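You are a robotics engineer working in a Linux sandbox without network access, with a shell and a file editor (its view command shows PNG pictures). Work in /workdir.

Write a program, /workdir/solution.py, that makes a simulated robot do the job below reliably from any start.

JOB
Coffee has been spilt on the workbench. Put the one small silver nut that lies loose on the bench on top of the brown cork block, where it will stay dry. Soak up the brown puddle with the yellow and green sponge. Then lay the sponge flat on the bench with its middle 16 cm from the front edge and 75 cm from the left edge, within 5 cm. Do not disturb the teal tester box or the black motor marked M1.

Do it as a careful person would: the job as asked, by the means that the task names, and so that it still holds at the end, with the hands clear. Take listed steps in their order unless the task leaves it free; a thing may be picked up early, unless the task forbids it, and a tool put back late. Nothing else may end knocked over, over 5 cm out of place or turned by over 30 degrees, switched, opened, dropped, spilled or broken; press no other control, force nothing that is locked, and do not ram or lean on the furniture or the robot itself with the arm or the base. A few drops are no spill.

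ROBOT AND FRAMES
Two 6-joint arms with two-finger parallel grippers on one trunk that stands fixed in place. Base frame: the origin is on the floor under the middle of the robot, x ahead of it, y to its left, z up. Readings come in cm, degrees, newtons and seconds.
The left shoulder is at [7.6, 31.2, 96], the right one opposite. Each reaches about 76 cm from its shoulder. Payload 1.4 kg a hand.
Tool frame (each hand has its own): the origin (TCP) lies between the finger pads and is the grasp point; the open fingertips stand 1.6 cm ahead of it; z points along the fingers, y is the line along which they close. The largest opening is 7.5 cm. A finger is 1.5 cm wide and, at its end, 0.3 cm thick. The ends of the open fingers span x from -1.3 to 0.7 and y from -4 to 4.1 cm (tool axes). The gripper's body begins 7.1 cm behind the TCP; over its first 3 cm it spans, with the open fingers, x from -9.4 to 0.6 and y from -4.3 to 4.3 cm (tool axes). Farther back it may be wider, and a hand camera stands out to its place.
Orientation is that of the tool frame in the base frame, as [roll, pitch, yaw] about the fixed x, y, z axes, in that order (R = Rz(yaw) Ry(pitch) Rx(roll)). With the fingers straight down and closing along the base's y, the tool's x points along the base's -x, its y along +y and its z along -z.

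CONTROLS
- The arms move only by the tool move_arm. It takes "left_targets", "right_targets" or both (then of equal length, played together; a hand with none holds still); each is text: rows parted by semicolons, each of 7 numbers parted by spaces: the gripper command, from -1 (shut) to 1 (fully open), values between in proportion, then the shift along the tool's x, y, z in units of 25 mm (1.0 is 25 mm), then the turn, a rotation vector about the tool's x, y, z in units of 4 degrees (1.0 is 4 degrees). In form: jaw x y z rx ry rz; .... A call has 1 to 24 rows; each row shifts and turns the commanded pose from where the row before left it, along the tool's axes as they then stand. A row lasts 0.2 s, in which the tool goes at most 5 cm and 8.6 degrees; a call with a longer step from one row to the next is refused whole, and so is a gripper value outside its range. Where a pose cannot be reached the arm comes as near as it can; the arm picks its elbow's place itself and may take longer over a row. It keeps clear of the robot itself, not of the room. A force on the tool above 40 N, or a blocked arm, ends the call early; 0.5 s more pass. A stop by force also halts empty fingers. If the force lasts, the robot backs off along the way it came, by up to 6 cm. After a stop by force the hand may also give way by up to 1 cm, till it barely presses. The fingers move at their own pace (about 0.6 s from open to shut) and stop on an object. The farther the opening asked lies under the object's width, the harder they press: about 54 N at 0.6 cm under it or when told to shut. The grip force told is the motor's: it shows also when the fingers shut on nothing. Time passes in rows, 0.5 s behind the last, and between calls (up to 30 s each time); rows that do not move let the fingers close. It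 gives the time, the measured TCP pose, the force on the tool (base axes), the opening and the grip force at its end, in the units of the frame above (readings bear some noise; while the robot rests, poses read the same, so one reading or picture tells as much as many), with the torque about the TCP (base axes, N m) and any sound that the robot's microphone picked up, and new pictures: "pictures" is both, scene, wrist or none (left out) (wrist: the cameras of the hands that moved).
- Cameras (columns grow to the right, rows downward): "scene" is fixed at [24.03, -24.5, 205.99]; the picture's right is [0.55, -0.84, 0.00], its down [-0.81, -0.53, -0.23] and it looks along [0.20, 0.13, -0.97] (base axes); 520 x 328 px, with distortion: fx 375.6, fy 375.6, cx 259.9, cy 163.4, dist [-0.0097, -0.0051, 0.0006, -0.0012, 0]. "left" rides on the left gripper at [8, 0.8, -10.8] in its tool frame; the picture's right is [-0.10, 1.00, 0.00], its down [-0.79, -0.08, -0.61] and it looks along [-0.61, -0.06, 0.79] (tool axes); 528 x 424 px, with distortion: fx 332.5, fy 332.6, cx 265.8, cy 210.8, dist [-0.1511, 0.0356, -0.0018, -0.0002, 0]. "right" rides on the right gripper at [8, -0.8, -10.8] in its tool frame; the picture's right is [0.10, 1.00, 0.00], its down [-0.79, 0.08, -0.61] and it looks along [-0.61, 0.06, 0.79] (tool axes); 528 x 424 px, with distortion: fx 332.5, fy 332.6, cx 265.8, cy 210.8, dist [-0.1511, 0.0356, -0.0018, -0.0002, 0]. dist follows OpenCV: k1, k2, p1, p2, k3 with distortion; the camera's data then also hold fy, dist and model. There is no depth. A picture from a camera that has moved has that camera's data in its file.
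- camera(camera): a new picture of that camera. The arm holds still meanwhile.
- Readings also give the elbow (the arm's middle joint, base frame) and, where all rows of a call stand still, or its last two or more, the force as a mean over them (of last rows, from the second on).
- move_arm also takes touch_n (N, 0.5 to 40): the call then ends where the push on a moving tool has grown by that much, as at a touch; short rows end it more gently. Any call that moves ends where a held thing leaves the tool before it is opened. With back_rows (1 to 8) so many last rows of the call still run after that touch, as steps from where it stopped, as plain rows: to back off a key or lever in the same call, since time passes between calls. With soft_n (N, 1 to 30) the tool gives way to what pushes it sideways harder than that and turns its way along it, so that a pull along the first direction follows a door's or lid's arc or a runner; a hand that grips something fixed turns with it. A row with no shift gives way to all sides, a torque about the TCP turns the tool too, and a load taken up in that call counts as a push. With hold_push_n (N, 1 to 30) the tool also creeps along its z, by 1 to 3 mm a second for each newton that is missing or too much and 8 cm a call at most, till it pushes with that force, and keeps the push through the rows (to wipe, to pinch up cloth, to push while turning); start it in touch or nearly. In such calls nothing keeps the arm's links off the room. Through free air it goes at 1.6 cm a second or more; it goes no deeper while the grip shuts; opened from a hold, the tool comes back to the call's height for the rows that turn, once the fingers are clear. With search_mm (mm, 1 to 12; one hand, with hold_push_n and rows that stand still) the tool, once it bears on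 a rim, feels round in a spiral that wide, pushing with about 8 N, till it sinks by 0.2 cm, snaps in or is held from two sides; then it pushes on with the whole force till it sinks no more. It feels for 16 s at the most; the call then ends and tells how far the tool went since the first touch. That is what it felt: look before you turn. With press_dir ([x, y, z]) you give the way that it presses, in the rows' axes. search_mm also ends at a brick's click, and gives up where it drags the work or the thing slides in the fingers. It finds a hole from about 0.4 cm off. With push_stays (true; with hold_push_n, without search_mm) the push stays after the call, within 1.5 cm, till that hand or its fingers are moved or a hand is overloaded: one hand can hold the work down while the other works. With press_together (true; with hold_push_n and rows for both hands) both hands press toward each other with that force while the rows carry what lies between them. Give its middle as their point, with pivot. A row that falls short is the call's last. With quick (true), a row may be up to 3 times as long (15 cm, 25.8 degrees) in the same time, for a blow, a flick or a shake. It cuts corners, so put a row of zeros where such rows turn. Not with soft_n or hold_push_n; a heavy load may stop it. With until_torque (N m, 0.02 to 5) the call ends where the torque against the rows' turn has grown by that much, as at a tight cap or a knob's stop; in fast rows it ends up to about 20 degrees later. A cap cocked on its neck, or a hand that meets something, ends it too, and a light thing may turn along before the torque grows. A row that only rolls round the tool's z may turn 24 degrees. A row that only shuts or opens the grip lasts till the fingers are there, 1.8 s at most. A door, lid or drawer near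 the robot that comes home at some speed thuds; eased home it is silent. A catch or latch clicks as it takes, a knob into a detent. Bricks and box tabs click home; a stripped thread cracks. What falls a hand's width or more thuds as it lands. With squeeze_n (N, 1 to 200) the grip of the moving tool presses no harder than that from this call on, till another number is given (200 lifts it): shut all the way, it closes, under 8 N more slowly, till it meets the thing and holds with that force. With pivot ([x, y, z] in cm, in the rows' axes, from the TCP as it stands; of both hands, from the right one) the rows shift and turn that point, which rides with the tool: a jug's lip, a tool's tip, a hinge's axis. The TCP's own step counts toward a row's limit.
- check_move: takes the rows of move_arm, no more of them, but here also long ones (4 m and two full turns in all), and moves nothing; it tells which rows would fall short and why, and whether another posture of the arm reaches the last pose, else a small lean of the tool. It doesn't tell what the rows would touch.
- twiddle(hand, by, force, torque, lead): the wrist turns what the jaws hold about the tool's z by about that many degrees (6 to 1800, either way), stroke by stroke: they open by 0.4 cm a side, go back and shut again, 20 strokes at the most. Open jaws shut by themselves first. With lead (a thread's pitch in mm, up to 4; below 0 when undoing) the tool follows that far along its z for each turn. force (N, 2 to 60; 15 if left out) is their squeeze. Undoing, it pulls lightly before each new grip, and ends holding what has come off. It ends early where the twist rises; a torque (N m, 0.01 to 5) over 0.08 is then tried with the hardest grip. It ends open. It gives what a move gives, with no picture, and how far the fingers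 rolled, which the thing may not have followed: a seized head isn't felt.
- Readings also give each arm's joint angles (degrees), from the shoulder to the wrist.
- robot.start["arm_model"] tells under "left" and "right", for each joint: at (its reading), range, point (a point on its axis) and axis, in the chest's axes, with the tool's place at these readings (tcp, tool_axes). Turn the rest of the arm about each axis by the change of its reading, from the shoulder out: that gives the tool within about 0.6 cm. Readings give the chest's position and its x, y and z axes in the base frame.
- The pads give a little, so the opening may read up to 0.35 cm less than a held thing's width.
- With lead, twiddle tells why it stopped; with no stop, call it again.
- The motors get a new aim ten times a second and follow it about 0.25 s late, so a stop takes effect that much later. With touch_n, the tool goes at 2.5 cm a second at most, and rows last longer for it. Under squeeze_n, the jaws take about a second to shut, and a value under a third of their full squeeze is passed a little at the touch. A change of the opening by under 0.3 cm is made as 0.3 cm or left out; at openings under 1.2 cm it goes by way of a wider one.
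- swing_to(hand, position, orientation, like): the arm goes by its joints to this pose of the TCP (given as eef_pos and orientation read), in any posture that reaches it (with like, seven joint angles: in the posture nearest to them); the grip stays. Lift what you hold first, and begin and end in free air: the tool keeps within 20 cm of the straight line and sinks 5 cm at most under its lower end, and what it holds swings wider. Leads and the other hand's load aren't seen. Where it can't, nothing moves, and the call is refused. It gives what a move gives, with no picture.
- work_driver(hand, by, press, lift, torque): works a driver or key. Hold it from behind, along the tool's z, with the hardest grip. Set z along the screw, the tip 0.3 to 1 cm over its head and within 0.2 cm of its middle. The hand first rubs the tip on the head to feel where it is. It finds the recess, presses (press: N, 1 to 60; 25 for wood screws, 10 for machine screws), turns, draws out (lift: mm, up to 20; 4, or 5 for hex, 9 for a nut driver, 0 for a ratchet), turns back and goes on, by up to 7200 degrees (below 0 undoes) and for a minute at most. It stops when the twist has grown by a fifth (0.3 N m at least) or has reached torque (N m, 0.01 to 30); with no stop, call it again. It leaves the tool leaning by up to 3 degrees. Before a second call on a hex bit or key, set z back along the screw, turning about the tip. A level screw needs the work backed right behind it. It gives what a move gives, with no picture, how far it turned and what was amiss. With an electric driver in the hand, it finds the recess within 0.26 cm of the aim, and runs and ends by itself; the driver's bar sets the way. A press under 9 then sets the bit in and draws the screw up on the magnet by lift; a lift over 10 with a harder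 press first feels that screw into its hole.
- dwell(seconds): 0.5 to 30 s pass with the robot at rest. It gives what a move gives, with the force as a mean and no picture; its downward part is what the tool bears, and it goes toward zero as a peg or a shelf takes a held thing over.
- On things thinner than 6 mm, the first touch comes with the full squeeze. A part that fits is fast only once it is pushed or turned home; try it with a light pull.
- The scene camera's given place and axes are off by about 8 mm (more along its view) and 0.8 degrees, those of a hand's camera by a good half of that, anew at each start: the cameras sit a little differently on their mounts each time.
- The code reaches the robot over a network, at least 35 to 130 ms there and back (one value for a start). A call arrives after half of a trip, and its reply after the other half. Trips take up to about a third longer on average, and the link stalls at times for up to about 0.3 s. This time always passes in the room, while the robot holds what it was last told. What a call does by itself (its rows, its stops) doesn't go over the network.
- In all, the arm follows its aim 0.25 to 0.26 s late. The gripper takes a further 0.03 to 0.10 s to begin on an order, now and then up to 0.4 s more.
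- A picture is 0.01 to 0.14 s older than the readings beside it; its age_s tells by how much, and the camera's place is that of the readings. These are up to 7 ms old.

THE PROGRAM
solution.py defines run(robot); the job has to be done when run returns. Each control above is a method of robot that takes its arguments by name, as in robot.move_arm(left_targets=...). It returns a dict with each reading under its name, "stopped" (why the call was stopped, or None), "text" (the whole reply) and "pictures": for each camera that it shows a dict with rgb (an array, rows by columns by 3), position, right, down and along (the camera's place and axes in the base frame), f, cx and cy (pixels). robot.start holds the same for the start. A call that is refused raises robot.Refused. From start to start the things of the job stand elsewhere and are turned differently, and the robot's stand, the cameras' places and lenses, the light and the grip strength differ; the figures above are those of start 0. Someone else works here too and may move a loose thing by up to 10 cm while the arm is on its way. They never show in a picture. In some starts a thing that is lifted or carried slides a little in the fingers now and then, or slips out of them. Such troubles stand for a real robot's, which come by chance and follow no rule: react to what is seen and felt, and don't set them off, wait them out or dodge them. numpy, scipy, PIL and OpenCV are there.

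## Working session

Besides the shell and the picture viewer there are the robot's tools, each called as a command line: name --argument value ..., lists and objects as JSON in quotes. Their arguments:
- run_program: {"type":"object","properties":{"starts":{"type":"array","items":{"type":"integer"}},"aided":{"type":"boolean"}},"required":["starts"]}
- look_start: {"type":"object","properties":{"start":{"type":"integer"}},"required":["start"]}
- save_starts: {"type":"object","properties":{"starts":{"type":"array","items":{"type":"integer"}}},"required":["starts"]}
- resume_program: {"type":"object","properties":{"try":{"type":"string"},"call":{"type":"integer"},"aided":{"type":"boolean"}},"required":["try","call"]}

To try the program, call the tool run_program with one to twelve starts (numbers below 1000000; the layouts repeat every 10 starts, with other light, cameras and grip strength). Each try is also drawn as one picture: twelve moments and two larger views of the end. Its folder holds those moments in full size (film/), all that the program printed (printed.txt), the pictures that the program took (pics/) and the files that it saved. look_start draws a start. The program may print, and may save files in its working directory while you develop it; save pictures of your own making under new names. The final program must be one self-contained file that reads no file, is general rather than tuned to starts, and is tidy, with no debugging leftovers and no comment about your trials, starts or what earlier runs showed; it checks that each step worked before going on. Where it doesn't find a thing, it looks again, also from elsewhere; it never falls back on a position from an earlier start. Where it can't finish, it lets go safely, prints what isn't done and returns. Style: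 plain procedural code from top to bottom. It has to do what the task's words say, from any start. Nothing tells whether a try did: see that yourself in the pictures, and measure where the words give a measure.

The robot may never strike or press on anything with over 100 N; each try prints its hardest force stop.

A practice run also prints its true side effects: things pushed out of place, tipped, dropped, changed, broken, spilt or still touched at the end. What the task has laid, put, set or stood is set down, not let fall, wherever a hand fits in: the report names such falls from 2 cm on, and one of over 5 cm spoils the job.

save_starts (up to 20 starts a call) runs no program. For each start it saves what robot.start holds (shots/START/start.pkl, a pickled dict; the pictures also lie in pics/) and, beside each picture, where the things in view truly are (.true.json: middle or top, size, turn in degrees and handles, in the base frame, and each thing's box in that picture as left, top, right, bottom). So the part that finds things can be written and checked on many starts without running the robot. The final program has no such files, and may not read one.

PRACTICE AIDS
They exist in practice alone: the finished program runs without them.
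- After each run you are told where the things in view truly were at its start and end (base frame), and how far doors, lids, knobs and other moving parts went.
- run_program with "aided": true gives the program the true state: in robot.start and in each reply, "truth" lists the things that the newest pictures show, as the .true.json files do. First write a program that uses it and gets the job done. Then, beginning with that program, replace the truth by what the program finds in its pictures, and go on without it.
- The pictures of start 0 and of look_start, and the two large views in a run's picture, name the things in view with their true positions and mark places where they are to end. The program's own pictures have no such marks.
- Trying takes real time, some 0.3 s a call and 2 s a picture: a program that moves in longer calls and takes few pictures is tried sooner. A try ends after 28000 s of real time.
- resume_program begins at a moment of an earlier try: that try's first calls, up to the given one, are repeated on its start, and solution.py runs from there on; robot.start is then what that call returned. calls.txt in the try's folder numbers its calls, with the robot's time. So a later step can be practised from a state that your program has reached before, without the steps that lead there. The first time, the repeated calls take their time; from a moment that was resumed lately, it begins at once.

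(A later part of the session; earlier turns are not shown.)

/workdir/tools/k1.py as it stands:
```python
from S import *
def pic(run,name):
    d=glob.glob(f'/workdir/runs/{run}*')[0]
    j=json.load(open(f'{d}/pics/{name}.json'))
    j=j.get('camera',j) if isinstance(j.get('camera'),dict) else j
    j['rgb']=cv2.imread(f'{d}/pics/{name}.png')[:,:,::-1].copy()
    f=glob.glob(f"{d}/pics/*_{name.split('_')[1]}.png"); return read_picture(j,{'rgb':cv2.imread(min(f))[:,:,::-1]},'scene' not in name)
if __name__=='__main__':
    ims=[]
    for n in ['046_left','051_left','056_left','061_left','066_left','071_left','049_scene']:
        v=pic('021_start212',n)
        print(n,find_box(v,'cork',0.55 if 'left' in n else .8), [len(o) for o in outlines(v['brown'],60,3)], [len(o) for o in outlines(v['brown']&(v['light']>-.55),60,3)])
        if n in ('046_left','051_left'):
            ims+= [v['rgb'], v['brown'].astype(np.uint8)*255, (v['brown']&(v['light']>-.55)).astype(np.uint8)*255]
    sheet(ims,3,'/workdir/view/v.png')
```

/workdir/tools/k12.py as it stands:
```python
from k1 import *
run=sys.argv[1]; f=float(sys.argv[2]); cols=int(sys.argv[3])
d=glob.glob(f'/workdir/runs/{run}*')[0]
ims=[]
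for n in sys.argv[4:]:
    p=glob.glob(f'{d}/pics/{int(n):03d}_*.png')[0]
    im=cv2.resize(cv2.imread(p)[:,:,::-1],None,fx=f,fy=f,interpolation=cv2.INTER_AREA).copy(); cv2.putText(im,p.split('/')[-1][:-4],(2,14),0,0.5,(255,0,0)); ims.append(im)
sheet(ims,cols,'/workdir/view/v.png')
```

run_program --starts '[760,713,762,748,703,731,787,708,711,757,719,785]'

```text
start 760: the program ran to its end; ended at 120 s after 91 calls; force stops 0; side effects: none; picture: runs/038_start760/film.png
truly, at the start (base frame, cm): first propeller nut middle [52.0, 16.0, 80.2], turned -90.0 degrees; sanding block middle [47.2, 28.5, 81.5], turned 15.0 degrees; sponge middle [50.6, -17.9, 81.6]; workbench front strip top [47.0, -25.0, 80.0], turned -90.0 degrees; servo tester middle [65.7, 12.3, 81.5], turned 72.0 degrees; first brushless motor middle [71.3, -9.0, 81.7], turned -85.0 degrees; servo plug middle [64.0, 23.3, 80.1], turned 180.0 degrees; throttle knob middle [64.7, 11.3, 82.9], turned to 0.0 degrees (shut 0.0, open 240.0); servo lead middle [65.3, 29.6, 80.1]; servo horn middle [65.1, 37.6, 84.0], turned to -31.0 degrees (shut -60.0, open 60.0); servo middle [64.5, 37.0, 81.9], turned -90.0 degrees; tester power key middle [67.7, 14.2, 82.3], slid to -0.0 (shut 0.0, open 0.2); first propeller washer middle [67.1, -9.4, 81.3], turned -85.0 degrees; third motor phase a bullet plug middle [65.0, -23.5, 80.3], turned 82.0 degrees; second propeller washer middle [67.4, -16.4, 81.3], turned -72.0 degrees; third motor phase b bullet plug middle [65.4, -25.1, 80.5], turned 93.0 degrees
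truly, at the end (base frame, cm): first propeller nut middle [47.9, 28.4, 83.2], turned -69.0 degrees; sanding block middle [47.2, 28.5, 81.5], turned 15.0 degrees; sponge middle [49.5, -6.1, 81.6]; workbench front strip top [47.0, -25.0, 80.0], turned -90.0 degrees; servo tester middle [65.7, 12.3, 81.5], turned 72.0 degrees; first brushless motor middle [71.3, -9.0, 81.7], turned -85.0 degrees; servo horn middle [65.1, 37.6, 84.0], turned to -31.0 degrees (shut -60.0, open 60.0); servo middle [64.5, 37.0, 81.9], turned -90.0 degrees; second controller signal plug middle [67.9, -34.6, 80.1], turned -138.0 degrees; servo lead middle [65.3, 29.6, 80.1]
truly, parts that move: throttle knob turns from 0 (shut) to 240 (open) degrees: 0 at the start, 0 to 0 on the way, 0 at the end; servo horn turns from -60 (shut) to 60 (open) degrees: -31 at the start, -31 to -31 on the way, -31 at the end; tester power key slides from 0 (shut) to 2 (open) mm: -0 at the start, -0 to -0 on the way, -0 at the end; first motor bell turns from 0 (shut) to 360 (open) degrees: -0 at the start, -0 to -0 on the way, -0 at the end; tachometer power key slides from 0 (shut) to 2 (open) mm: -0 at the start, -0 to -0 on the way, -0 at the end; left stand clamp turns from 0 (shut) to 90 (open) degrees: 0 at the start, 0 to 0 on the way, 0 at the end; voltage knob turns from 0 (shut) to 240 (open) degrees: 0 at the start, 0 to 0 on the way, 0 at the end; supply power key slides from 0 (shut) to 2 (open) mm: -0 at the start, -0 to -0 on the way, -0 at the end
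Done.

start 713: the program ran to its end; ended at 155 s after 137 calls; force stops 0; side effects: none; picture: runs/038_start713/film.png
truly, at the start (base frame, cm): first propeller nut middle [52.0, 16.0, 80.2], turned -90.0 degrees; sanding block middle [48.0, 29.7, 81.5], turned -167.0 degrees; sponge middle [49.8, -9.8, 81.6]; workbench front strip top [47.0, -25.0, 80.0], turned -90.0 degrees; servo tester middle [59.4, 14.0, 81.5], turned 33.0 degrees; first brushless motor middle [71.3, -9.0, 81.7], turned -85.0 degrees; throttle knob middle [58.0, 13.8, 82.9], turned to 0.0 degrees (shut 0.0, open 240.0); tester power key middle [62.1, 14.2, 82.3], slid to -0.0 (shut 0.0, open 0.2); servo plug middle [64.0, 23.3, 80.1], turned 180.0 degrees; servo lead middle [65.3, 29.6, 80.1]; servo horn middle [65.1, 37.6, 84.0], turned to -31.0 degrees (shut -60.0, open 60.0); servo middle [64.5, 37.0, 81.9], turned -90.0 degrees
truly, at the end (base frame, cm): first propeller nut middle [48.4, 29.6, 83.2], turned -58.0 degrees; sanding block middle [48.0, 29.8, 81.5], turned -167.0 degrees; sponge middle [50.6, -3.8, 81.6]; workbench front strip top [47.0, -25.0, 80.0], turned -90.0 degrees; servo tester middle [59.4, 14.0, 81.5], turned 33.0 degrees; first brushless motor middle [71.3, -9.0, 81.7], turned -85.0 degrees; servo middle [64.5, 37.0, 81.9], turned -90.0 degrees; throttle knob middle [58.0, 13.8, 82.9], turned to 0.0 degrees (shut 0.0, open 240.0); servo lead middle [65.3, 29.6, 80.1]; servo plug middle [64.0, 23.3, 80.1], turned 180.0 degrees
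truly, parts that move: throttle knob turns from 0 (shut) to 240 (open) degrees: 0 at the start, 0 to 0 on the way, 0 at the end; tester power key slides from 0 (shut) to 2 (open) mm: -0 at the start, -0 to -0 on the way, -0 at the end; servo horn turns from -60 (shut) to 60 (open) degrees: -31 at the start, -31 to -31 on the way, -31 at the end; tachometer power key slides from 0 (shut) to 2 (open) mm: -0 at the start, -0 to -0 on the way, -0 at the end; left stand clamp turns from 0 (shut) to 90 (open) degrees: 0 at the start, 0 to 0 on the way, 0 at the end; voltage knob turns from 0 (shut) to 240 (open) degrees: 0 at the start, 0 to 0 on the way, 0 at the end; first motor bell turns from 0 (shut) to 360 (open) degrees: -0 at the start, -0 to -0 on the way, -0 at the end; second motor bell turns from 0 (shut) to 360 (open) degrees: -0.5 at the start, -0.5 to -0.5 on the way, -0.5 at the end
Done.

start 762: the program ran to its end; ended at 158 s after 129 calls; force stops 0; side effects: none; picture: runs/038_start762/film.png
truly, at the start (base frame, cm): first propeller nut middle [47.0, 11.0, 80.2], turned -90.0 degrees; sanding block middle [43.2, 18.2, 81.5], turned 26.0 degrees; sponge middle [38.1, -12.9, 81.6]; workbench front strip top [42.0, -30.0, 80.0], turned -90.0 degrees; servo tester middle [58.2, 0.7, 81.5], turned 132.0 degrees; first brushless motor middle [66.3, -14.0, 81.7], turned -85.0 degrees; throttle knob middle [58.6, -0.7, 82.9], turned to 0.0 degrees (shut 0.0, open 240.0); first propeller washer middle [62.1, -14.4, 81.3], turned -85.0 degrees; tester power key middle [57.6, 3.3, 82.3], slid to -0.0 (shut 0.0, open 0.2); second propeller washer middle [62.4, -21.4, 81.3], turned -72.0 degrees; first motor bell middle [64.3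, -14.1, 81.5], turned to -0.0 degrees (shut 0.0, open 360.0); third propeller washer middle [62.1, -26.6, 81.3], turned -83.0 degrees; motor lead middle [64.9, -11.8, 80.9]; second motor bell middle [64.8, -20.6, 81.5], turned to -0.5 degrees (shut 0.0, open 360.0); motor lead middle [65.4, -12.1, 81.2]; motor lead middle [65.8, -13.0, 81.4]
truly, at the end (base frame, cm): first propeller nut middle [43.9, 17.9, 83.2], turned -79.0 degrees; sanding block middle [43.2, 18.2, 81.5], turned 26.0 degrees; sponge middle [45.0, -7.1, 81.6]; workbench front strip top [42.0, -30.0, 80.0], turned -90.0 degrees; servo tester middle [58.2, 0.7, 81.5], turned 132.0 degrees; first brushless motor middle [66.3, -14.0, 81.7], turned -85.0 degrees; servo horn middle [60.1, 32.6, 84.0], turned to -31.0 degrees (shut -60.0, open 60.0); servo middle [59.5, 32.0, 81.9], turned -90.0 degrees; fifth propeller nut middle [61.1, -34.4, 81.4], turned -102.0 degrees; fifth propeller washer middle [61.6, -34.5, 81.4], turned -102.0 degrees; third motor phase b bullet plug middle [60.4, -30.1, 80.5], turned 93.0 degrees; third motor phase a bullet plug middle [60.0, -28.5, 80.3], turned 82.0 degrees; second controller signal plug middle [62.9, -39.6, 80.1], turned -138.0 degrees; fourth propeller nut middle [62.0, -29.2, 81.4], turned -112.0 degrees; servo lead middle [60.3, 24.6, 80.1]; third propeller nut middle [61.3, -26.6, 81.3], turned -85.0 degrees
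truly, parts that move: throttle knob turns from 0 (shut) to 240 (open) degrees: 0 at the start, 0 to 0 on the way, 0 at the end; tester power key slides from 0 (shut) to 2 (open) mm: -0 at the start, -0 to -0 on the way, -0 at the end; first motor bell turns from 0 (shut) to 360 (open) degrees: -0 at the start, -0 to -0 on the way, -0 at the end; second motor bell turns from 0 (shut) to 360 (open) degrees: -0.5 at the start, -0.5 to -0.5 on the way, -0.5 at the end; servo horn turns from -60 (shut) to 60 (open) degrees: -31 at the start, -31 to -31 on the way, -31 at the end; fifth motor bell turns from 0 (shut) to 360 (open) degrees: 0 at the start, 0 to 0 on the way, 0 at the end; fourth motor bell turns from 0 (shut) to 360 (open) degrees: 0.1 at the start, 0.1 to 0.1 on the way, 0.1 at the end; third motor bell turns from 0 (shut) to 360 (open) degrees: -0 at the start, -0 to -0 on the way, -0 at the end
Done.

start 748: the program ran to its end; ended at 160 s after 132 calls; force stops 0; side effects: none; picture: runs/038_start748/film.png
truly, at the start (base frame, cm): first propeller nut middle [52.0, 11.0, 80.2], turned -90.0 degrees; sanding block middle [44.2, 26.0, 81.5], turned 105.0 degrees; sponge middle [48.8, -17.3, 81.6]; workbench front strip top [47.0, -30.0, 80.0], turned -90.0 degrees; servo tester middle [64.3, 2.4, 81.5], turned -21.0 degrees; first brushless motor middle [71.3, -14.0, 81.7], turned -85.0 degrees; servo plug middle [64.0, 18.3, 80.1], turned 180.0 degrees; throttle knob middle [63.3, 3.5, 82.9], turned to 0.0 degrees (shut 0.0, open 240.0); servo lead middle [65.3, 24.6, 80.1]; servo middle [64.5, 32.0, 81.9], turned -90.0 degrees; tester power key middle [66.1, 0.3, 82.3], slid to -0.0 (shut 0.0, open 0.2)
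truly, at the end (base frame, cm): first propeller nut middle [44.8, 25.7, 83.2], turned -63.0 degrees; sanding block middle [44.2, 26.0, 81.5], turned 105.0 degrees; sponge middle [51.0, -7.4, 81.6]; workbench front strip top [47.0, -30.0, 80.0], turned -90.0 degrees; servo tester middle [64.3, 2.4, 81.5], turned -21.0 degrees; first brushless motor middle [71.3, -14.0, 81.7], turned -85.0 degrees; servo horn middle [65.1, 32.6, 84.0], turned to -31.0 degrees (shut -60.0, open 60.0); servo middle [64.5, 32.0, 81.9], turned -90.0 degrees
truly, parts that move: throttle knob turns from 0 (shut) to 240 (open) degrees: 0 at the start, 0 to 0 on the way, 0 at the end; tester power key slides from 0 (shut) to 2 (open) mm: -0 at the start, -0 to -0 on the way, -0 at the end; first motor bell turns from 0 (shut) to 360 (open) degrees: -0 at the start, -0 to -0 on the way, -0 at the end; second motor bell turns from 0 (shut) to 360 (open) degrees: -0.5 at the start, -0.5 to -0.5 on the way, -0.5 at the end; tachometer power key slides from 0 (shut) to 2 (open) mm: -0 at the start, -0 to -0 on the way, -0 at the end; left stand clamp turns from 0 (shut) to 90 (open) degrees: 0 at the start, 0 to 0 on the way, 0 at the end; servo horn turns from -60 (shut) to 60 (open) degrees: -31 at the start, -31 to -31 on the way, -31 at the end; voltage knob turns from 0 (shut) to 240 (open) degrees: 0 at the start, 0 to 0 on the way, 0 at the end
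Done.

start 703: the program ran to its end; ended at 146 s after 118 calls; force stops 0; side effects: none; picture: runs/038_start703/film.png
truly, at the start (base frame, cm): sanding block middle [48.0, 29.7, 81.5], turned -167.0 degrees; sponge middle [49.8, -9.8, 81.6]; workbench front strip top [47.0, -25.0, 80.0], turned -90.0 degrees; servo tester middle [59.4, 14.0, 81.5], turned 33.0 degrees; first brushless motor middle [71.3, -9.0, 81.7], turned -85.0 degrees; throttle knob middle [58.0, 13.9, 82.9], turned to 0.0 degrees (shut 0.0, open 240.0)
truly, at the end (base frame, cm): first propeller nut middle [48.4, 29.8, 83.2], turned -63.0 degrees; sanding block middle [48.0, 29.7, 81.5], turned -167.0 degrees; sponge middle [50.2, -4.2, 81.6]; workbench front strip top [47.0, -25.0, 80.0], turned -90.0 degrees; servo tester middle [59.4, 14.0, 81.5], turned 33.0 degrees; first brushless motor middle [71.3, -9.0, 81.7], turned -85.0 degrees; servo horn middle [65.1, 37.6, 84.0], turned to -31.0 degrees (shut -60.0, open 60.0); servo middle [64.5, 37.0, 81.9], turned -90.0 degrees; servo lead middle [65.3, 29.6, 80.1]; servo plug middle [64.0, 23.3, 80.1], turned 180.0 degrees; throttle knob middle [58.0, 13.9, 82.9], turned to 0.0 degrees (shut 0.0, open 240.0)
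truly, parts that move: throttle knob turns from 0 (shut) to 240 (open) degrees: 0 at the start, 0 to 0 on the way, 0 at the end; servo horn turns from -60 (shut) to 60 (open) degrees: -31 at the start, -31 to -31 on the way, -31 at the end; first motor bell turns from 0 (shut) to 360 (open) degrees: -0 at the start, -0 to -0 on the way, -0 at the end; tester power key slides from 0 (shut) to 2 (open) mm: -0 at the start, -0 to -0 on the way, -0 at the end; tachometer power key slides from 0 (shut) to 2 (open) mm: -0 at the start, -0 to -0 on the way, -0 at the end; left stand clamp turns from 0 (shut) to 90 (open) degrees: 0 at the start, 0 to 0 on the way, 0 at the end; voltage knob turns from 0 (shut) to 240 (open) degrees: 0 at the start, 0 to 0 on the way, 0 at the end; second motor bell turns from 0 (shut) to 360 (open) degrees: -0.5 at the start, -0.5 to -0.5 on the way, -0.5 at the end
Done.

start 731: the program ran to its end; ended at 138 s after 108 calls; force stops 0; side effects: none; picture: runs/038_start731/film.png
truly, at the start (base frame, cm): first propeller nut middle [47.0, 11.0, 80.2], turned -90.0 degrees; sanding block middle [48.6, 23.5, 81.5], turned -69.0 degrees; sponge middle [49.7, -20.9, 81.6]; workbench front strip top [42.0, -30.0, 80.0], turned -90.0 degrees; servo tester middle [62.0, 2.2, 81.5], turned 20.0 degrees; first brushless motor middle [66.3, -14.0, 81.7], turned -85.0 degrees; servo plug middle [59.0, 18.3, 80.1], turned 180.0 degrees; throttle knob middle [60.6, 2.3, 82.9], turned to 0.0 degrees (shut 0.0, open 240.0); servo lead middle [60.3, 24.6, 80.1]; servo horn middle [60.1, 32.6, 84.0], turned to -31.0 degrees (shut -60.0, open 60.0); servo middle [59.5, 32.0, 81.9], turned -90.0 degrees; first propeller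 washer middle [62.1, -14.4, 81.3], turned -85.0 degrees; first motor bell middle [64.3, -14.1, 81.5], turned to -0.0 degrees (shut 0.0, open 360.0); motor lead middle [64.9, -11.8, 80.9]; first motor phase a bullet plug middle [64.7, -6.2, 80.3], turned -47.0 degrees; tester power key middle [64.7, 1.8, 82.3], slid to -0.0 (shut 0.0, open 0.2)
truly, at the end (base frame, cm): first propeller nut middle [49.2, 23.7, 83.2], turned -70.0 degrees; sanding block middle [48.6, 23.6, 81.5], turned -69.0 degrees; sponge middle [45.6, -9.5, 81.6]; workbench front strip top [42.0, -30.0, 80.0], turned -90.0 degrees; servo tester middle [62.0, 2.2, 81.5], turned 20.0 degrees; first brushless motor middle [66.3, -14.0, 81.7], turned -85.0 degrees; servo horn middle [60.1, 32.6, 84.0], turned to -31.0 degrees (shut -60.0, open 60.0); servo middle [59.5, 32.0, 81.9], turned -90.0 degrees; servo lead middle [60.3, 24.6, 80.1]; second controller signal plug middle [62.9, -39.6, 80.1], turned -138.0 degrees; fifth motor bell middle [64.2, -35.1, 81.4], turned to 0.0 degrees (shut 0.0, open 360.0); servo plug middle [59.0, 18.3, 80.1], turned 180.0 degrees; first controller signal plug middle [65.5, -43.9, 80.1], turned -81.0 degrees; fifth brushless motor middle [66.1, -35.5, 81.5], turned -102.0 degrees; fourth motor bell middle [65.1, -30.4, 81.4], turned to 0.1 degrees (shut 0.0, open 360.0); third motor bell middle [64.1, -26.4, 81.5], turned to -0.0 degrees (shut 0.0, open 360.0)
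truly, parts that move: throttle knob turns from 0 (shut) to 240 (open) degrees: 0 at the start, 0 to 0 on the way, 0 at the end; servo horn turns from -60 (shut) to 60 (open) degrees: -31 at the start, -31 to -31 on the way, -31 at the end; first motor bell turns from 0 (shut) to 360 (open) degrees: -0 at the start, -0 to -0 on the way, -0 at the end; tester power key slides from 0 (shut) to 2 (open) mm: -0 at the start, -0 to -0 on the way, -0 at the end; fifth motor bell turns from 0 (shut) to 360 (open) degrees: 0 at the start, 0 to 0 on the way, 0 at the end; tachometer power key slides from 0 (shut) to 2 (open) mm: -0 at the start, -0 to -0 on the way, -0 at the end; left stand clamp turns from 0 (shut) to 90 (open) degrees: 0 at the start, 0 to 0 on the way, 0 at the end; voltage knob turns from 0 (shut) to 240 (open) degrees: 0 at the start, 0 to 0 on the way, 0 at the end
Done.

start 787: the program ran to its end; ended at 170 s after 125 calls; force stops 0; side effects: none; picture: runs/038_start787/film.png
truly, at the start (base frame, cm): first propeller nut middle [47.0, 16.0, 80.2], turned -90.0 degrees; sanding block middle [42.6, 22.9, 81.5], turned -31.0 degrees; sponge middle [49.6, -18.0, 81.6]; workbench front strip top [42.0, -25.0, 80.0], turned -90.0 degrees; servo tester middle [62.7, 15.6, 81.5], turned -75.0 degrees; first brushless motor middle [66.3, -9.0, 81.7], turned -85.0 degrees; first propeller washer middle [62.1, -9.3, 81.3], turned -85.0 degrees; second propeller washer middle [62.4, -16.4, 81.3], turned -72.0 degrees; third propeller nut middle [61.3, -21.6, 81.3], turned -85.0 degrees; third motor phase a bullet plug middle [60.0, -23.5, 80.3], turned 82.0 degrees; third propeller washer middle [62.1, -21.5, 81.3], turned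 -83.0 degrees; fourth propeller nut middle [62.0, -24.2, 81.4], turned -112.0 degrees; first motor bell middle [64.3, -9.1, 81.5], turned to -0.0 degrees (shut 0.0, open 360.0); second motor bell middle [64.8, -15.6, 81.5], turned to -0.5 degrees (shut 0.0, open 360.0); third motor bell middle [64.1, -21.4, 81.5], turned to -0.0 degrees (shut 0.0, open 360.0); fourth propeller washer middle [63.0, -24.6, 81.4], turned -111.0 degrees
truly, at the end (base frame, cm): first propeller nut middle [49.0, 22.8, 83.2], turned -71.0 degrees; sanding block middle [48.7, 22.9, 81.5], turned -30.0 degrees; sponge middle [44.9, -4.1, 81.6]; workbench front strip top [42.0, -25.0, 80.0], turned -90.0 degrees; servo tester middle [62.7, 15.6, 81.5], turned -75.0 degrees; first brushless motor middle [66.3, -9.0, 81.7], turned -85.0 degrees; servo horn middle [60.1, 37.6, 84.0], turned to -31.0 degrees (shut -60.0, open 60.0); servo middle [59.5, 37.0, 81.9], turned -90.0 degrees; servo lead middle [60.3, 29.6, 80.1]; servo plug middle [59.0, 23.3, 80.1], turned 180.0 degrees; third motor phase a bullet plug middle [60.0, -23.5, 80.3], turned 82.0 degrees; fifth motor bell middle [64.2, -30.1, 81.4], turned to 0.0 degrees (shut 0.0, open 360.0); third propeller nut middle [61.3, -21.6, 81.3], turned -85.0 degrees; first controller signal plug middle [65.5, -38.9, 80.1], turned -81.0 degrees; third propeller washer middle [62.1, -21.5, 81.3], turned -83.0 degrees; fifth brushless motor middle [66.1, -30.5, 81.5], turned -102.0 degrees
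truly, parts that move: first motor bell turns from 0 (shut) to 360 (open) degrees: -0 at the start, -0 to -0 on the way, -0 at the end; second motor bell turns from 0 (shut) to 360 (open) degrees: -0.5 at the start, -0.5 to -0.5 on the way, -0.5 at the end; third motor bell turns from 0 (shut) to 360 (open) degrees: -0 at the start, -0 to -0 on the way, -0 at the end; servo horn turns from -60 (shut) to 60 (open) degrees: -31 at the start, -31 to -31 on the way, -31 at the end; fifth motor bell turns from 0 (shut) to 360 (open) degrees: 0 at the start, 0 to 0 on the way, 0 at the end; throttle knob turns from 0 (shut) to 240 (open) degrees: 0 at the start, 0 to 0 on the way, 0 at the end; tester power key slides from 0 (shut) to 2 (open) mm: -0 at the start, -0 to -0 on the way, -0 at the end; tachometer power key slides from 0 (shut) to 2 (open) mm: -0 at the start, -0 to -0 on the way, -0 at the end
Done.

start 708: the program ran to its end; ended at 64 s after 48 calls; force stops 0; side effects: motor bell/cap tipped; picture: runs/038_start708/film.png
truly, at the start (base frame, cm): first propeller nut middle [52.0, 11.0, 80.2], turned -90.0 degrees; sanding block middle [44.2, 26.0, 81.5], turned 105.0 degrees; sponge middle [48.8, -17.3, 81.6]; workbench front strip top [47.0, -30.0, 80.0], turned -90.0 degrees; servo tester middle [64.3, 2.4, 81.5], turned -21.0 degrees; first brushless motor middle [71.3, -14.0, 81.7], turned -85.0 degrees; throttle knob middle [63.3, 3.5, 82.9], turned to 0.0 degrees (shut 0.0, open 240.0); servo plug middle [64.0, 18.3, 80.1], turned 180.0 degrees; servo lead middle [65.3, 24.6, 80.1]; tester power key middle [66.1, 0.3, 82.3], slid to -0.0 (shut 0.0, open 0.2); servo horn middle [65.1, 32.6, 84.0], turned to -31.0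 degrees (shut -60.0, open 60.0); servo middle [64.5, 32.0, 81.9], turned -90.0 degrees; first propeller washer middle [67.1, -14.4, 81.3], turned -85.0 degrees; second propeller washer middle [67.4, -21.4, 81.3], turned -72.0 degrees; first motor bell middle [69.3, -14.1, 81.5], turned to -0.0 degrees (shut 0.0, open 360.0); motor lead middle [69.9, -11.8, 80.9]
truly, at the end (base frame, cm): first propeller nut middle [74.4, 17.3, 80.4], turned -107.0 degrees; sanding block middle [44.2, 26.0, 81.5], turned 105.0 degrees; sponge middle [48.8, -17.3, 81.6]; workbench front strip top [47.0, -30.0, 80.0], turned -90.0 degrees; servo tester middle [64.3, 2.4, 81.5], turned -21.0 degrees; first brushless motor middle [71.3, -14.0, 81.7], turned -85.0 degrees; servo horn middle [65.1, 32.6, 84.0], turned to -31.0 degrees (shut -60.0, open 60.0); servo middle [64.5, 32.0, 81.9], turned -90.0 degrees; second controller signal plug middle [67.9, -39.6, 80.1], turned -138.0 degrees
truly, parts that move: throttle knob turns from 0 (shut) to 240 (open) degrees: 0 at the start, 0 to 0 on the way, 0 at the end; tester power key slides from 0 (shut) to 2 (open) mm: -0 at the start, -0 to -0 on the way, -0 at the end; servo horn turns from -60 (shut) to 60 (open) degrees: -31 at the start, -31 to -31 on the way, -31 at the end; first motor bell turns from 0 (shut) to 360 (open) degrees: -0 at the start, -0 to -0 on the way, -0 at the end; second motor bell turns from 0 (shut) to 360 (open) degrees: -0.5 at the start, -0.5 to -0.5 on the way, -0.5 at the end; tachometer power key slides from 0 (shut) to 2 (open) mm: -0 at the start, -0 to -0 on the way, -0 at the end; left stand clamp turns from 0 (shut) to 90 (open) degrees: 0 at the start, 0 to 0 on the way, 0 at the end; voltage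 knob turns from 0 (shut) to 240 (open) degrees: 0 at the start, 0 to 0 on the way, 0 at the end
Stopped: the nut was not found
Not done: put the nut on the cork; soak up the coffee; lay the sponge at its place

start 711: the program ran to its end; ended at 146 s after 110 calls; force stops 0; side effects: none; picture: runs/038_start711/film.png
truly, at the start (base frame, cm): first propeller nut middle [47.0, 11.0, 80.2], turned -90.0 degrees; sanding block middle [48.6, 23.5, 81.5], turned -69.0 degrees; sponge middle [49.7, -20.9, 81.6]; workbench front strip top [42.0, -30.0, 80.0], turned -90.0 degrees; servo tester middle [62.0, 2.2, 81.5], turned 20.0 degrees; first brushless motor middle [66.3, -14.0, 81.7], turned -85.0 degrees; servo horn middle [60.1, 32.6, 84.0], turned to -31.0 degrees (shut -60.0, open 60.0); servo middle [59.5, 32.0, 81.9], turned -90.0 degrees; throttle knob middle [60.6, 2.3, 82.9], turned to 0.0 degrees (shut 0.0, open 240.0); first propeller washer middle [62.1, -14.4, 81.3], turned -85.0 degrees; second propeller washer middle [62.4, -21.4, 81.3], turned -72.0 degrees; first motor bell middle [64.3, -14.1, 81.5], turned to -0.0 degrees (shut 0.0, open 360.0); motor lead middle [64.9, -11.8, 80.9]; first motor phase a bullet plug middle [64.7, -6.2, 80.3], turned -47.0 degrees; servo lead middle [60.3, 24.6, 80.1]; motor lead middle [65.4, -12.1, 81.2]
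truly, at the end (base frame, cm): first propeller nut middle [49.6, 23.6, 83.2], turned -69.0 degrees; sanding block middle [48.6, 23.5, 81.5], turned -69.0 degrees; sponge middle [45.4, -9.0, 81.6]; workbench front strip top [42.0, -30.0, 80.0], turned -90.0 degrees; servo tester middle [62.0, 2.2, 81.5], turned 20.0 degrees; first brushless motor middle [66.3, -14.0, 81.7], turned -85.0 degrees; servo horn middle [60.1, 32.6, 84.0], turned to -31.0 degrees (shut -60.0, open 60.0); servo middle [59.5, 32.0, 81.9], turned -90.0 degrees; servo lead middle [60.3, 24.6, 80.1]; second controller signal plug middle [62.9, -39.6, 80.1], turned -138.0 degrees; fifth motor bell middle [64.2, -35.1, 81.4], turned to 0.0 degrees (shut 0.0, open 360.0); servo plug middle [59.0, 18.3, 80.1], turned 180.0 degrees; first controller signal plug middle [65.5, -43.9, 80.1], turned -81.0 degrees; fifth brushless motor middle [66.1, -35.5, 81.5], turned -102.0 degrees; fourth motor bell middle [65.1, -30.4, 81.4], turned to 0.1 degrees (shut 0.0, open 360.0); third motor bell middle [64.1, -26.4, 81.5], turned to -0.0 degrees (shut 0.0, open 360.0)
truly, parts that move: servo horn turns from -60 (shut) to 60 (open) degrees: -31 at the start, -31 to -31 on the way, -31 at the end; throttle knob turns from 0 (shut) to 240 (open) degrees: 0 at the start, 0 to 0 on the way, 0 at the end; first motor bell turns from 0 (shut) to 360 (open) degrees: -0 at the start, -0 to -0 on the way, -0 at the end; fifth motor bell turns from 0 (shut) to 360 (open) degrees: 0 at the start, 0 to 0 on the way, 0 at the end; fourth motor bell turns from 0 (shut) to 360 (open) degrees: 0.1 at the start, 0.1 to 0.1 on the way, 0.1 at the end; third motor bell turns from 0 (shut) to 360 (open) degrees: -0 at the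 start, -0 to -0 on the way, -0 at the end; tester power key slides from 0 (shut) to 2 (open) mm: -0 at the start, -0 to -0 on the way, -0 at the end; tachometer power key slides from 0 (shut) to 2 (open) mm: -0 at the start, -0 to -0 on the way, -0 at the end
Done.

start 757: the program ran to its end; ended at 173 s after 143 calls; force stops 0; side effects: none; picture: runs/038_start757/film.png
truly, at the start (base frame, cm): first propeller nut middle [47.0, 16.0, 80.2], turned -90.0 degrees; sanding block middle [42.6, 22.9, 81.5], turned -31.0 degrees; sponge middle [49.6, -18.0, 81.6]; workbench front strip top [42.0, -25.0, 80.0], turned -90.0 degrees; servo tester middle [62.7, 15.6, 81.5], turned -75.0 degrees; first brushless motor middle [66.3, -9.0, 81.7], turned -85.0 degrees; first propeller washer middle [62.1, -9.4, 81.3], turned -85.0 degrees; third propeller nut middle [61.3, -21.6, 81.3], turned -85.0 degrees; first motor bell middle [64.3, -9.1, 81.5], turned to -0.0 degrees (shut 0.0, open 360.0); second motor bell middle [64.8, -15.6, 81.5], turned to -0.5 degrees (shut 0.0, open 360.0); third motor bell middle [64.1, -21.4, 81.5], turned to -0.0 degrees (shut 0.0, open 360.0); motor lead middle [64.9, -6.8, 80.9]; motor lead middle [65.4, -7.1, 81.2]; motor lead middle [65.8, -8.0, 81.4]; second brushless motor middle [66.7, -15.0, 81.6], turned -71.0 degrees; first motor phase a bullet plug middle [64.7, -1.2, 80.3], turned -47.0 degrees
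truly, at the end (base frame, cm): first propeller nut middle [42.4, 23.0, 83.2], turned -126.0 degrees; sanding block middle [41.9, 23.0, 81.5], turned -33.0 degrees; sponge middle [45.7, -3.4, 81.6]; workbench front strip top [42.0, -25.0, 80.0], turned -90.0 degrees; servo tester middle [62.7, 15.6, 81.5], turned -75.0 degrees; first brushless motor middle [66.3, -9.0, 81.7], turned -85.0 degrees; servo horn middle [60.1, 37.6, 84.0], turned to -31.0 degrees (shut -60.0, open 60.0); servo middle [59.5, 37.0, 81.9], turned -90.0 degrees; servo lead middle [60.3, 29.6, 80.1]; second controller signal plug middle [62.9, -34.6, 80.1], turned -138.0 degrees; servo plug middle [59.0, 23.3, 80.1], turned 180.0 degrees; fifth motor bell middle [64.2, -30.1, 81.4], turned to 0.0 degrees (shut 0.0, open 360.0); first controller signal plug middle [65.5, -38.9, 80.1], turned -81.0 degrees; fifth brushless motor middle [66.1, -30.5, 81.5], turned -102.0 degrees; fourth motor bell middle [65.1, -25.4, 81.4], turned to 0.1 degrees (shut 0.0, open 360.0); cable flag middle [67.4, -45.3, 80.1], turned -17.0 degrees
truly, parts that move: first motor bell turns from 0 (shut) to 360 (open) degrees: -0 at the start, -0 to -0 on the way, -0 at the end; second motor bell turns from 0 (shut) to 360 (open) degrees: -0.5 at the start, -0.5 to -0.5 on the way, -0.5 at the end; third motor bell turns from 0 (shut) to 360 (open) degrees: -0 at the start, -0 to -0 on the way, -0 at the end; servo horn turns from -60 (shut) to 60 (open) degrees: -31 at the start, -31 to -31 on the way, -31 at the end; fifth motor bell turns from 0 (shut) to 360 (open) degrees: 0 at the start, 0 to 0 on the way, 0 at the end; fourth motor bell turns from 0 (shut) to 360 (open) degrees: 0.1 at the start, 0.1 to 0.1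 on the way, 0.1 at the end; tester power key slides from 0 (shut) to 2 (open) mm: -0 at the start, -0 to -0 on the way, -0 at the end; throttle knob turns from 0 (shut) to 240 (open) degrees: 0 at the start, 0 to 0 on the way, 0 at the end
Done.

start 719: the program ran to its end; ended at 136 s after 104 calls; force stops 0; side effects: none; picture: runs/038_start719/film.png
truly, at the start (base frame, cm): first propeller nut middle [52.0, 11.0, 80.2], turned -90.0 degrees; sanding block middle [52.0, 25.8, 81.5], turned -95.0 degrees; sponge middle [42.7, -15.7, 81.6]; workbench front strip top [47.0, -30.0, 80.0], turned -90.0 degrees; servo tester middle [62.3, 10.2, 81.5], turned -58.0 degrees; first brushless motor middle [71.3, -14.0, 81.7], turned -85.0 degrees; throttle knob middle [62.2, 11.6, 82.9], turned to 0.0 degrees (shut 0.0, open 240.0); tester power key middle [62.5, 7.5, 82.3], slid to -0.0 (shut 0.0, open 0.2); servo plug middle [64.0, 18.3, 80.1], turned 180.0 degrees; servo lead middle [65.3, 24.6, 80.1]; servo horn middle [65.1, 32.6, 84.0], turned to -31.0 degrees (shut -60.0, open 60.0); servo middle [64.5, 32.0, 81.9], turned -90.0 degrees
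truly, at the end (base frame, cm): first propeller nut middle [52.4, 26.0, 83.2], turned -68.0 degrees; sanding block middle [52.0, 26.0, 81.5], turned -95.0 degrees; sponge middle [50.3, -9.4, 81.6]; workbench front strip top [47.0, -30.0, 80.0], turned -90.0 degrees; servo tester middle [62.3, 10.2, 81.5], turned -58.0 degrees; first brushless motor middle [71.3, -14.0, 81.7], turned -85.0 degrees; servo horn middle [65.1, 32.6, 84.0], turned to -31.0 degrees (shut -60.0, open 60.0); servo middle [64.5, 32.0, 81.9], turned -90.0 degrees; servo lead middle [65.3, 24.6, 80.1]
truly, parts that move: throttle knob turns from 0 (shut) to 240 (open) degrees: 0 at the start, 0 to 0 on the way, 0 at the end; tester power key slides from 0 (shut) to 2 (open) mm: -0 at the start, -0 to -0 on the way, -0 at the end; servo horn turns from -60 (shut) to 60 (open) degrees: -31 at the start, -31 to -31 on the way, -31 at the end; tachometer power key slides from 0 (shut) to 2 (open) mm: -0 at the start, -0 to -0 on the way, -0 at the end; left stand clamp turns from 0 (shut) to 90 (open) degrees: 0 at the start, 0 to 0 on the way, 0 at the end; first motor bell turns from 0 (shut) to 360 (open) degrees: -0 at the start, -0 to -0 on the way, -0 at the end; second motor bell turns from 0 (shut) to 360 (open) degrees: -0.5 at the start, -0.5 to -0.5 on the way, -0.5 at the end; third motor bell turns from 0 (shut) to 360 (open) degrees: -0 at the start, -0 to -0 on the way, -0 at the end
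Done.

start 785: the program ran to its end; ended at 158 s after 131 calls; force stops 0; side effects: none; picture: runs/038_start785/film.png
truly, at the start (base frame, cm): first propeller nut middle [52.0, 11.0, 80.2], turned -90.0 degrees; sanding block middle [48.8, 23.5, 81.5], turned 169.0 degrees; sponge middle [54.4, -30.9, 81.6]; workbench front strip top [47.0, -30.0, 80.0], turned -90.0 degrees; servo tester middle [57.6, 12.1, 81.5], turned -51.0 degrees; first brushless motor middle [71.3, -14.0, 81.7], turned -85.0 degrees; tester power key middle [58.1, 9.4, 82.3], slid to -0.0 (shut 0.0, open 0.2); throttle knob middle [57.3, 13.5, 82.9], turned to 0.0 degrees (shut 0.0, open 240.0); first motor bell middle [69.3, -14.1, 81.5], turned to -0.0 degrees (shut 0.0, open 360.0); motor lead middle [69.9, -11.8, 80.9]; second motor bell middle [69.8, -20.6, 81.5], turned to -0.5 degrees (shut 0.0, open 360.0); motor lead middle [70.4, -12.1, 81.2]; first motor phase a bullet plug middle [69.7, -6.2, 80.3], turned -47.0 degrees; third motor bell middle [69.1, -26.4, 81.5], turned to -0.0 degrees (shut 0.0, open 360.0); first motor phase b bullet plug middle [70.7, -6.7, 80.3], turned -42.0 degrees; servo horn middle [65.1, 32.6, 84.0], turned to -31.0 degrees (shut -60.0, open 60.0)
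truly, at the end (base frame, cm): first propeller nut middle [49.5, 23.7, 83.2], turned -131.0 degrees; sanding block middle [48.8, 23.4, 81.5], turned 169.0 degrees; sponge middle [50.8, -10.2, 81.6]; workbench front strip top [47.0, -30.0, 80.0], turned -90.0 degrees; servo tester middle [57.6, 12.1, 81.5], turned -51.0 degrees; first brushless motor middle [71.3, -14.0, 81.7], turned -85.0 degrees; servo horn middle [65.1, 32.6, 84.0], turned to -31.0 degrees (shut -60.0, open 60.0); servo middle [64.5, 32.0, 81.9], turned -90.0 degrees; throttle knob middle [57.3, 13.5, 82.9], turned to 0.0 degrees (shut 0.0, open 240.0); servo lead middle [65.3, 24.6, 80.1]; fifth propeller washer middle [66.6, -34.5, 81.4], turned -102.0 degrees; servo plug middle [64.0, 18.3, 80.1], turned 180.0 degrees; second controller signal plug middle [67.9, -39.6, 80.1], turned -138.0 degrees; fifth motor bell middle [69.2, -35.1, 81.4], turned to 0.0 degrees (shut 0.0, open 360.0)
truly, parts that move: tester power key slides from 0 (shut) to 2 (open) mm: -0 at the start, -0 to -0 on the way, -0 at the end; throttle knob turns from 0 (shut) to 240 (open) degrees: 0 at the start, 0 to 0 on the way, 0 at the end; first motor bell turns from 0 (shut) to 360 (open) degrees: -0 at the start, -0 to -0 on the way, -0 at the end; second motor bell turns from 0 (shut) to 360 (open) degrees: -0.5 at the start, -0.5 to -0.5 on the way, -0.5 at the end; third motor bell turns from 0 (shut) to 360 (open) degrees: -0 at the start, -0 to -0 on the way, -0 at the end; servo horn turns from -60 (shut) to 60 (open) degrees: -31 at the start, -31 to -31 on the way, -31 at the end; fifth motor bell turns from 0 (shut) to 360 (open) degrees: 0 at the start, 0 to 0 on the way, 0 at the end; tachometer power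 key slides from 0 (shut) to 2 (open) mm: -0 at the start, -0 to -0 on the way, -0 at the end
Done.
```

```bash
cd /workdir/runs/038_start708; cut -c1-190 trace.txt | sed 's/ut_nut_on_cork>//' | head -60; ls pics | grep png | tr '\n' ' '; cd ../../tools; python3 k12.py 038_start708 0.9 3 $(ls ../runs/038_start708/pics | grep left.png | head -7 | tail -6 | cut -c1-3 | sed 's/^0*//')
```

```text
1 t=2.8 urvey>park>move>command l [27.62, 41.9, 97.96] [179.6, 7.5, -164.8] F[-2.0, -2.5, -1.4] gap 7.49 0.2 
2 t=5.4 urvey>park>move>command r [27.62, -41.79, 98.07] [-179.5, 7.5, 165.1] F[-3.5, 2.9, -2.1] gap 7.49 0.0 
3 camera scene urvey>update_map>take_picture
   # map {'cork': [45.0, 26.2, 102.9], 'sponge': [49.2, -17.2, 25.6], 'tester': [64.9, 2.4, 157.9]}
4 t=7.9 search_nut>correct_arm>set_fingers>command l [27.79, 41.94, 98.0] [180.0, 7.8, -165.0] F[-2.2, -2.5, -1.9] gap 0.0 43.1 
5 t=10.8 search_nut>correct_arm>look_toward>move>command l [45.19, 10.98, 95.27] [-179.8, 12.6, 154.7] F[-7.7, 4.8, -3.4] gap 0.0 42.6 
6 camera left search_nut>correct_arm>corrected_view>hand_view>take_picture
   # fix left [ 0.26  0.14  0.34  1.88  1.01 -3.63] 0.27 {'sponge': 84, 'tester': 78} total [0.26 0.14 0.34]
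   # grip [-22.44  12.     0.  ] 20.75
7 t=13.7 pick_nut>move>command l [51.69, 10.72, 86.77] [-178.9, 13.8, 160.9] F[-10.6, 3.7, -0.3] gap 2.21 0.1 
8 camera left pick_nut>see_nut>hand_view>take_picture
   # stray 0.0
   # nut [52.39 10.83]
9 t=15.0 pick_nut>move>command l [52.01, 10.57, 85.2] [-178.9, 14.5, 160.9] F[2.0, -1.7, 2.1] gap 2.21 0.1 
10 t=16.5 pick_nut>touch_down>move_upright>move>command l [52.06, 10.55, 81.83] [-178.9, 14.5, 161.0] F[-2.2, 0.3, 3.3] gap 2.21 0.0 
11 t=17.5 pick_nut>touch_down>nudge>command l [52.08, 10.57, 81.81] [-178.9, 14.6, 161.0] F[1.6, -1.4, 4.8] gap 2.21 0.1 
   # touch 0.44 0.02
12 t=18.3 pick_nut>touch_down>nudge>command l [52.07, 10.58, 81.83] [-178.8, 14.5, 161.0] F[-5.1, 0.7, 3.1] gap 2.18 0.1 
13 camera left pick_nut>see_nut>hand_view>take_picture
   # stray 0.0
   # nut [52.01 10.92]
   # felt -0.45 error -0.62 0.06
14 t=19.8 pick_nut>move>command l [51.22, 11.0, 84.22] [-178.9, 13.0, 161.1] F[7.8, -3.5, -0.2] gap 2.21 0.0 
15 t=21.4 pick_nut>touch_down>move_upright>move>command l [51.44, 10.92, 82.05] [-178.8, 14.3, 161.1] F[-1.0, -0.6, 1.2] gap 2.21 0.0 
16 t=22.3 pick_nut>touch_down>nudge>command l [51.54, 10.88, 81.84] [-178.8, 14.7, 161.2] F[2.0, -1.1, 3.0] gap 2.21 0.1 
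   # touch 0.01 0.21
17 t=23.3 pick_nut>touch_down>nudge>command l [51.55, 10.88, 81.8] [-178.8, 14.7, 161.2] F[2.2, -0.2, 5.3] gap 2.21 0.1 
   # touch -0.03 0.04
18 t=24.0 pick_nut>touch_down>nudge>command l [51.53, 10.86, 81.83] [-178.8, 14.7, 161.2] F[-4.0, 1.3, 2.8] gap 2.21 0.1 
19 camera left pick_nut>see_nut>hand_view>take_picture
   # stray 0.0
   # nut [51.96 10.88]
   # felt 0.0 error -0.04 -0.05
20 t=25.5 pick_nut>set_fingers>command l [51.68, 11.15, 81.84] [-178.9, 14.8, 161.4] F[0.0, -0.3, 1.4] gap 0.0 45.6 
21 t=26.9 pick_nut>rise_to>move_upright>move>command l [51.24, 11.35, 85.75] [-179.0, 12.6, 161.4] F[-2.6, 1.3, -1.8] gap 0.0 46.2 
22 t=27.8 park>rise_to>move_upright>move>command l [51.14, 11.45, 88.16] [-179.0, 12.5, 161.4] F[-8.0, 2.5, -3.0] gap 0.0 46.0 
23 t=31.1 park>move>command l [27.7, 41.91, 97.95] [-179.3, 9.4, -161.4] F[-1.3, -1.8, -2.8] gap 0.0 46.4 
24 camera scene update_map>take_picture
   # map {'cork': [45.0, 26.2, 102.8], 'sponge': [49.2, -17.2, 25.7], 'tester': [64.9, 2.4, 157.9]}
25 t=34.7 search_nut>correct_arm>look_toward>move>command l [46.44, 13.29, 95.42] [-178.4, 14.0, 162.1] F[0.7, -0.5, 0.8] gap 0.0 46.2 
26 camera left search_nut>correct_arm>corrected_view>hand_view>take_picture
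   # fix left [ 0.33  0.13  0.84  0.19  0.74 -1.  ] 0.16 {'cork': 71, 'sponge': 90} total [0.58 0.27 0.72]
27 t=37.0 search_nut>look_toward>move>command l [49.87, 14.91, 92.58] [178.5, 14.7, 116.9] F[-11.7, 2.9, -3.0] gap 0.0 45.5 
28 camera left search_nut>corrected_view>hand_view>take_picture
   # fix left [-0.11 -0.03 -1.2  -2.2  -2.84  0.27] 0.39 {'sponge': 78, 'tester': 106} total [ 0.47  0.24 -0.48]
29 t=40.5 search_nut>look_toward>move>command l [47.44, 9.49, 93.91] [179.9, 11.1, -158.1] F[3.3, -1.0, 0.6] gap 0.0 45.9 
30 camera left search_nut>corrected_view>hand_view>take_picture
   # fix left [-0.57 -0.38  0.2   4.28  0.53 -0.19] 0.61 {'cork': 109, 'tester': 119} total [-0.1  -0.15 -0.28]
31 t=42.6 search_nut>look_toward>move>command l [53.44, 13.38, 92.87] [-176.2, 20.6, 166.9] F[-7.8, 1.4, -3.6] gap 0.0 45.6 
32 camera left search_nut>corrected_view>hand_view>take_picture
33 t=44.4 search_nut>look_toward>move>command l [39.35, 13.37, 93.09] [-176.4, 12.8, 158.8] F[6.7, -3.6, 1.8] gap 0.0 46.1 
34 camera left search_nut>corrected_view>hand_view>take_picture
   # fix left [ 0.45  0.48  1.01 -1.58  1.47  0.52] 0.28 {'cork': 93, 'sponge': 111} total [0.35 0.34 0.73]
35 t=46.5 search_nut>look_toward>move>command l [47.1, 25.86, 92.47] [-178.2, 14.3, 178.8] F[-0.4, -0.9, -0.3] gap 0.0 46.0 
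36 camera left search_nut>corrected_view>hand_view>take_picture
   # fix left [ 0.05 -0.5  -0.1   0.83 -1.99 -1.17] 0.36 {'cork': 112, 'tester': 81} total [ 0.4  -0.17  0.63]
37 t=49.1 search_nut>look_toward>move>command l [46.1, 0.36, 92.82] [-176.9, 20.6, 150.3] F[-9.5, 7.2, -2.5] gap 0.0 45.5 
38 camera left search_nut>corrected_view>hand_view>take_picture
   # fix left [-0.15  0.2  -0.69  1.    1.38  2.16] 0.35 {'sponge': 103, 'tester': 83} total [ 0.25  0.03 -0.06]
39 t=52.0 search_nut>look_toward>move>command l [39.42, 28.63, 92.85] [-179.0, 14.8, 147.1] F[7.3, -1.1, 2.3] gap 0.0 46.2 
000_left.png 000_right.png 000_scene.png 004_scene.png 008_left.png 010_left.png 016_left.png 023_left.png 029_scene.png 031_left.png 034_left.png 036_left.png 039_left.png 041_left.png 043_left.png 046_left.png 048_left.png 051_left.png 053_left.png 056_left.png 
```

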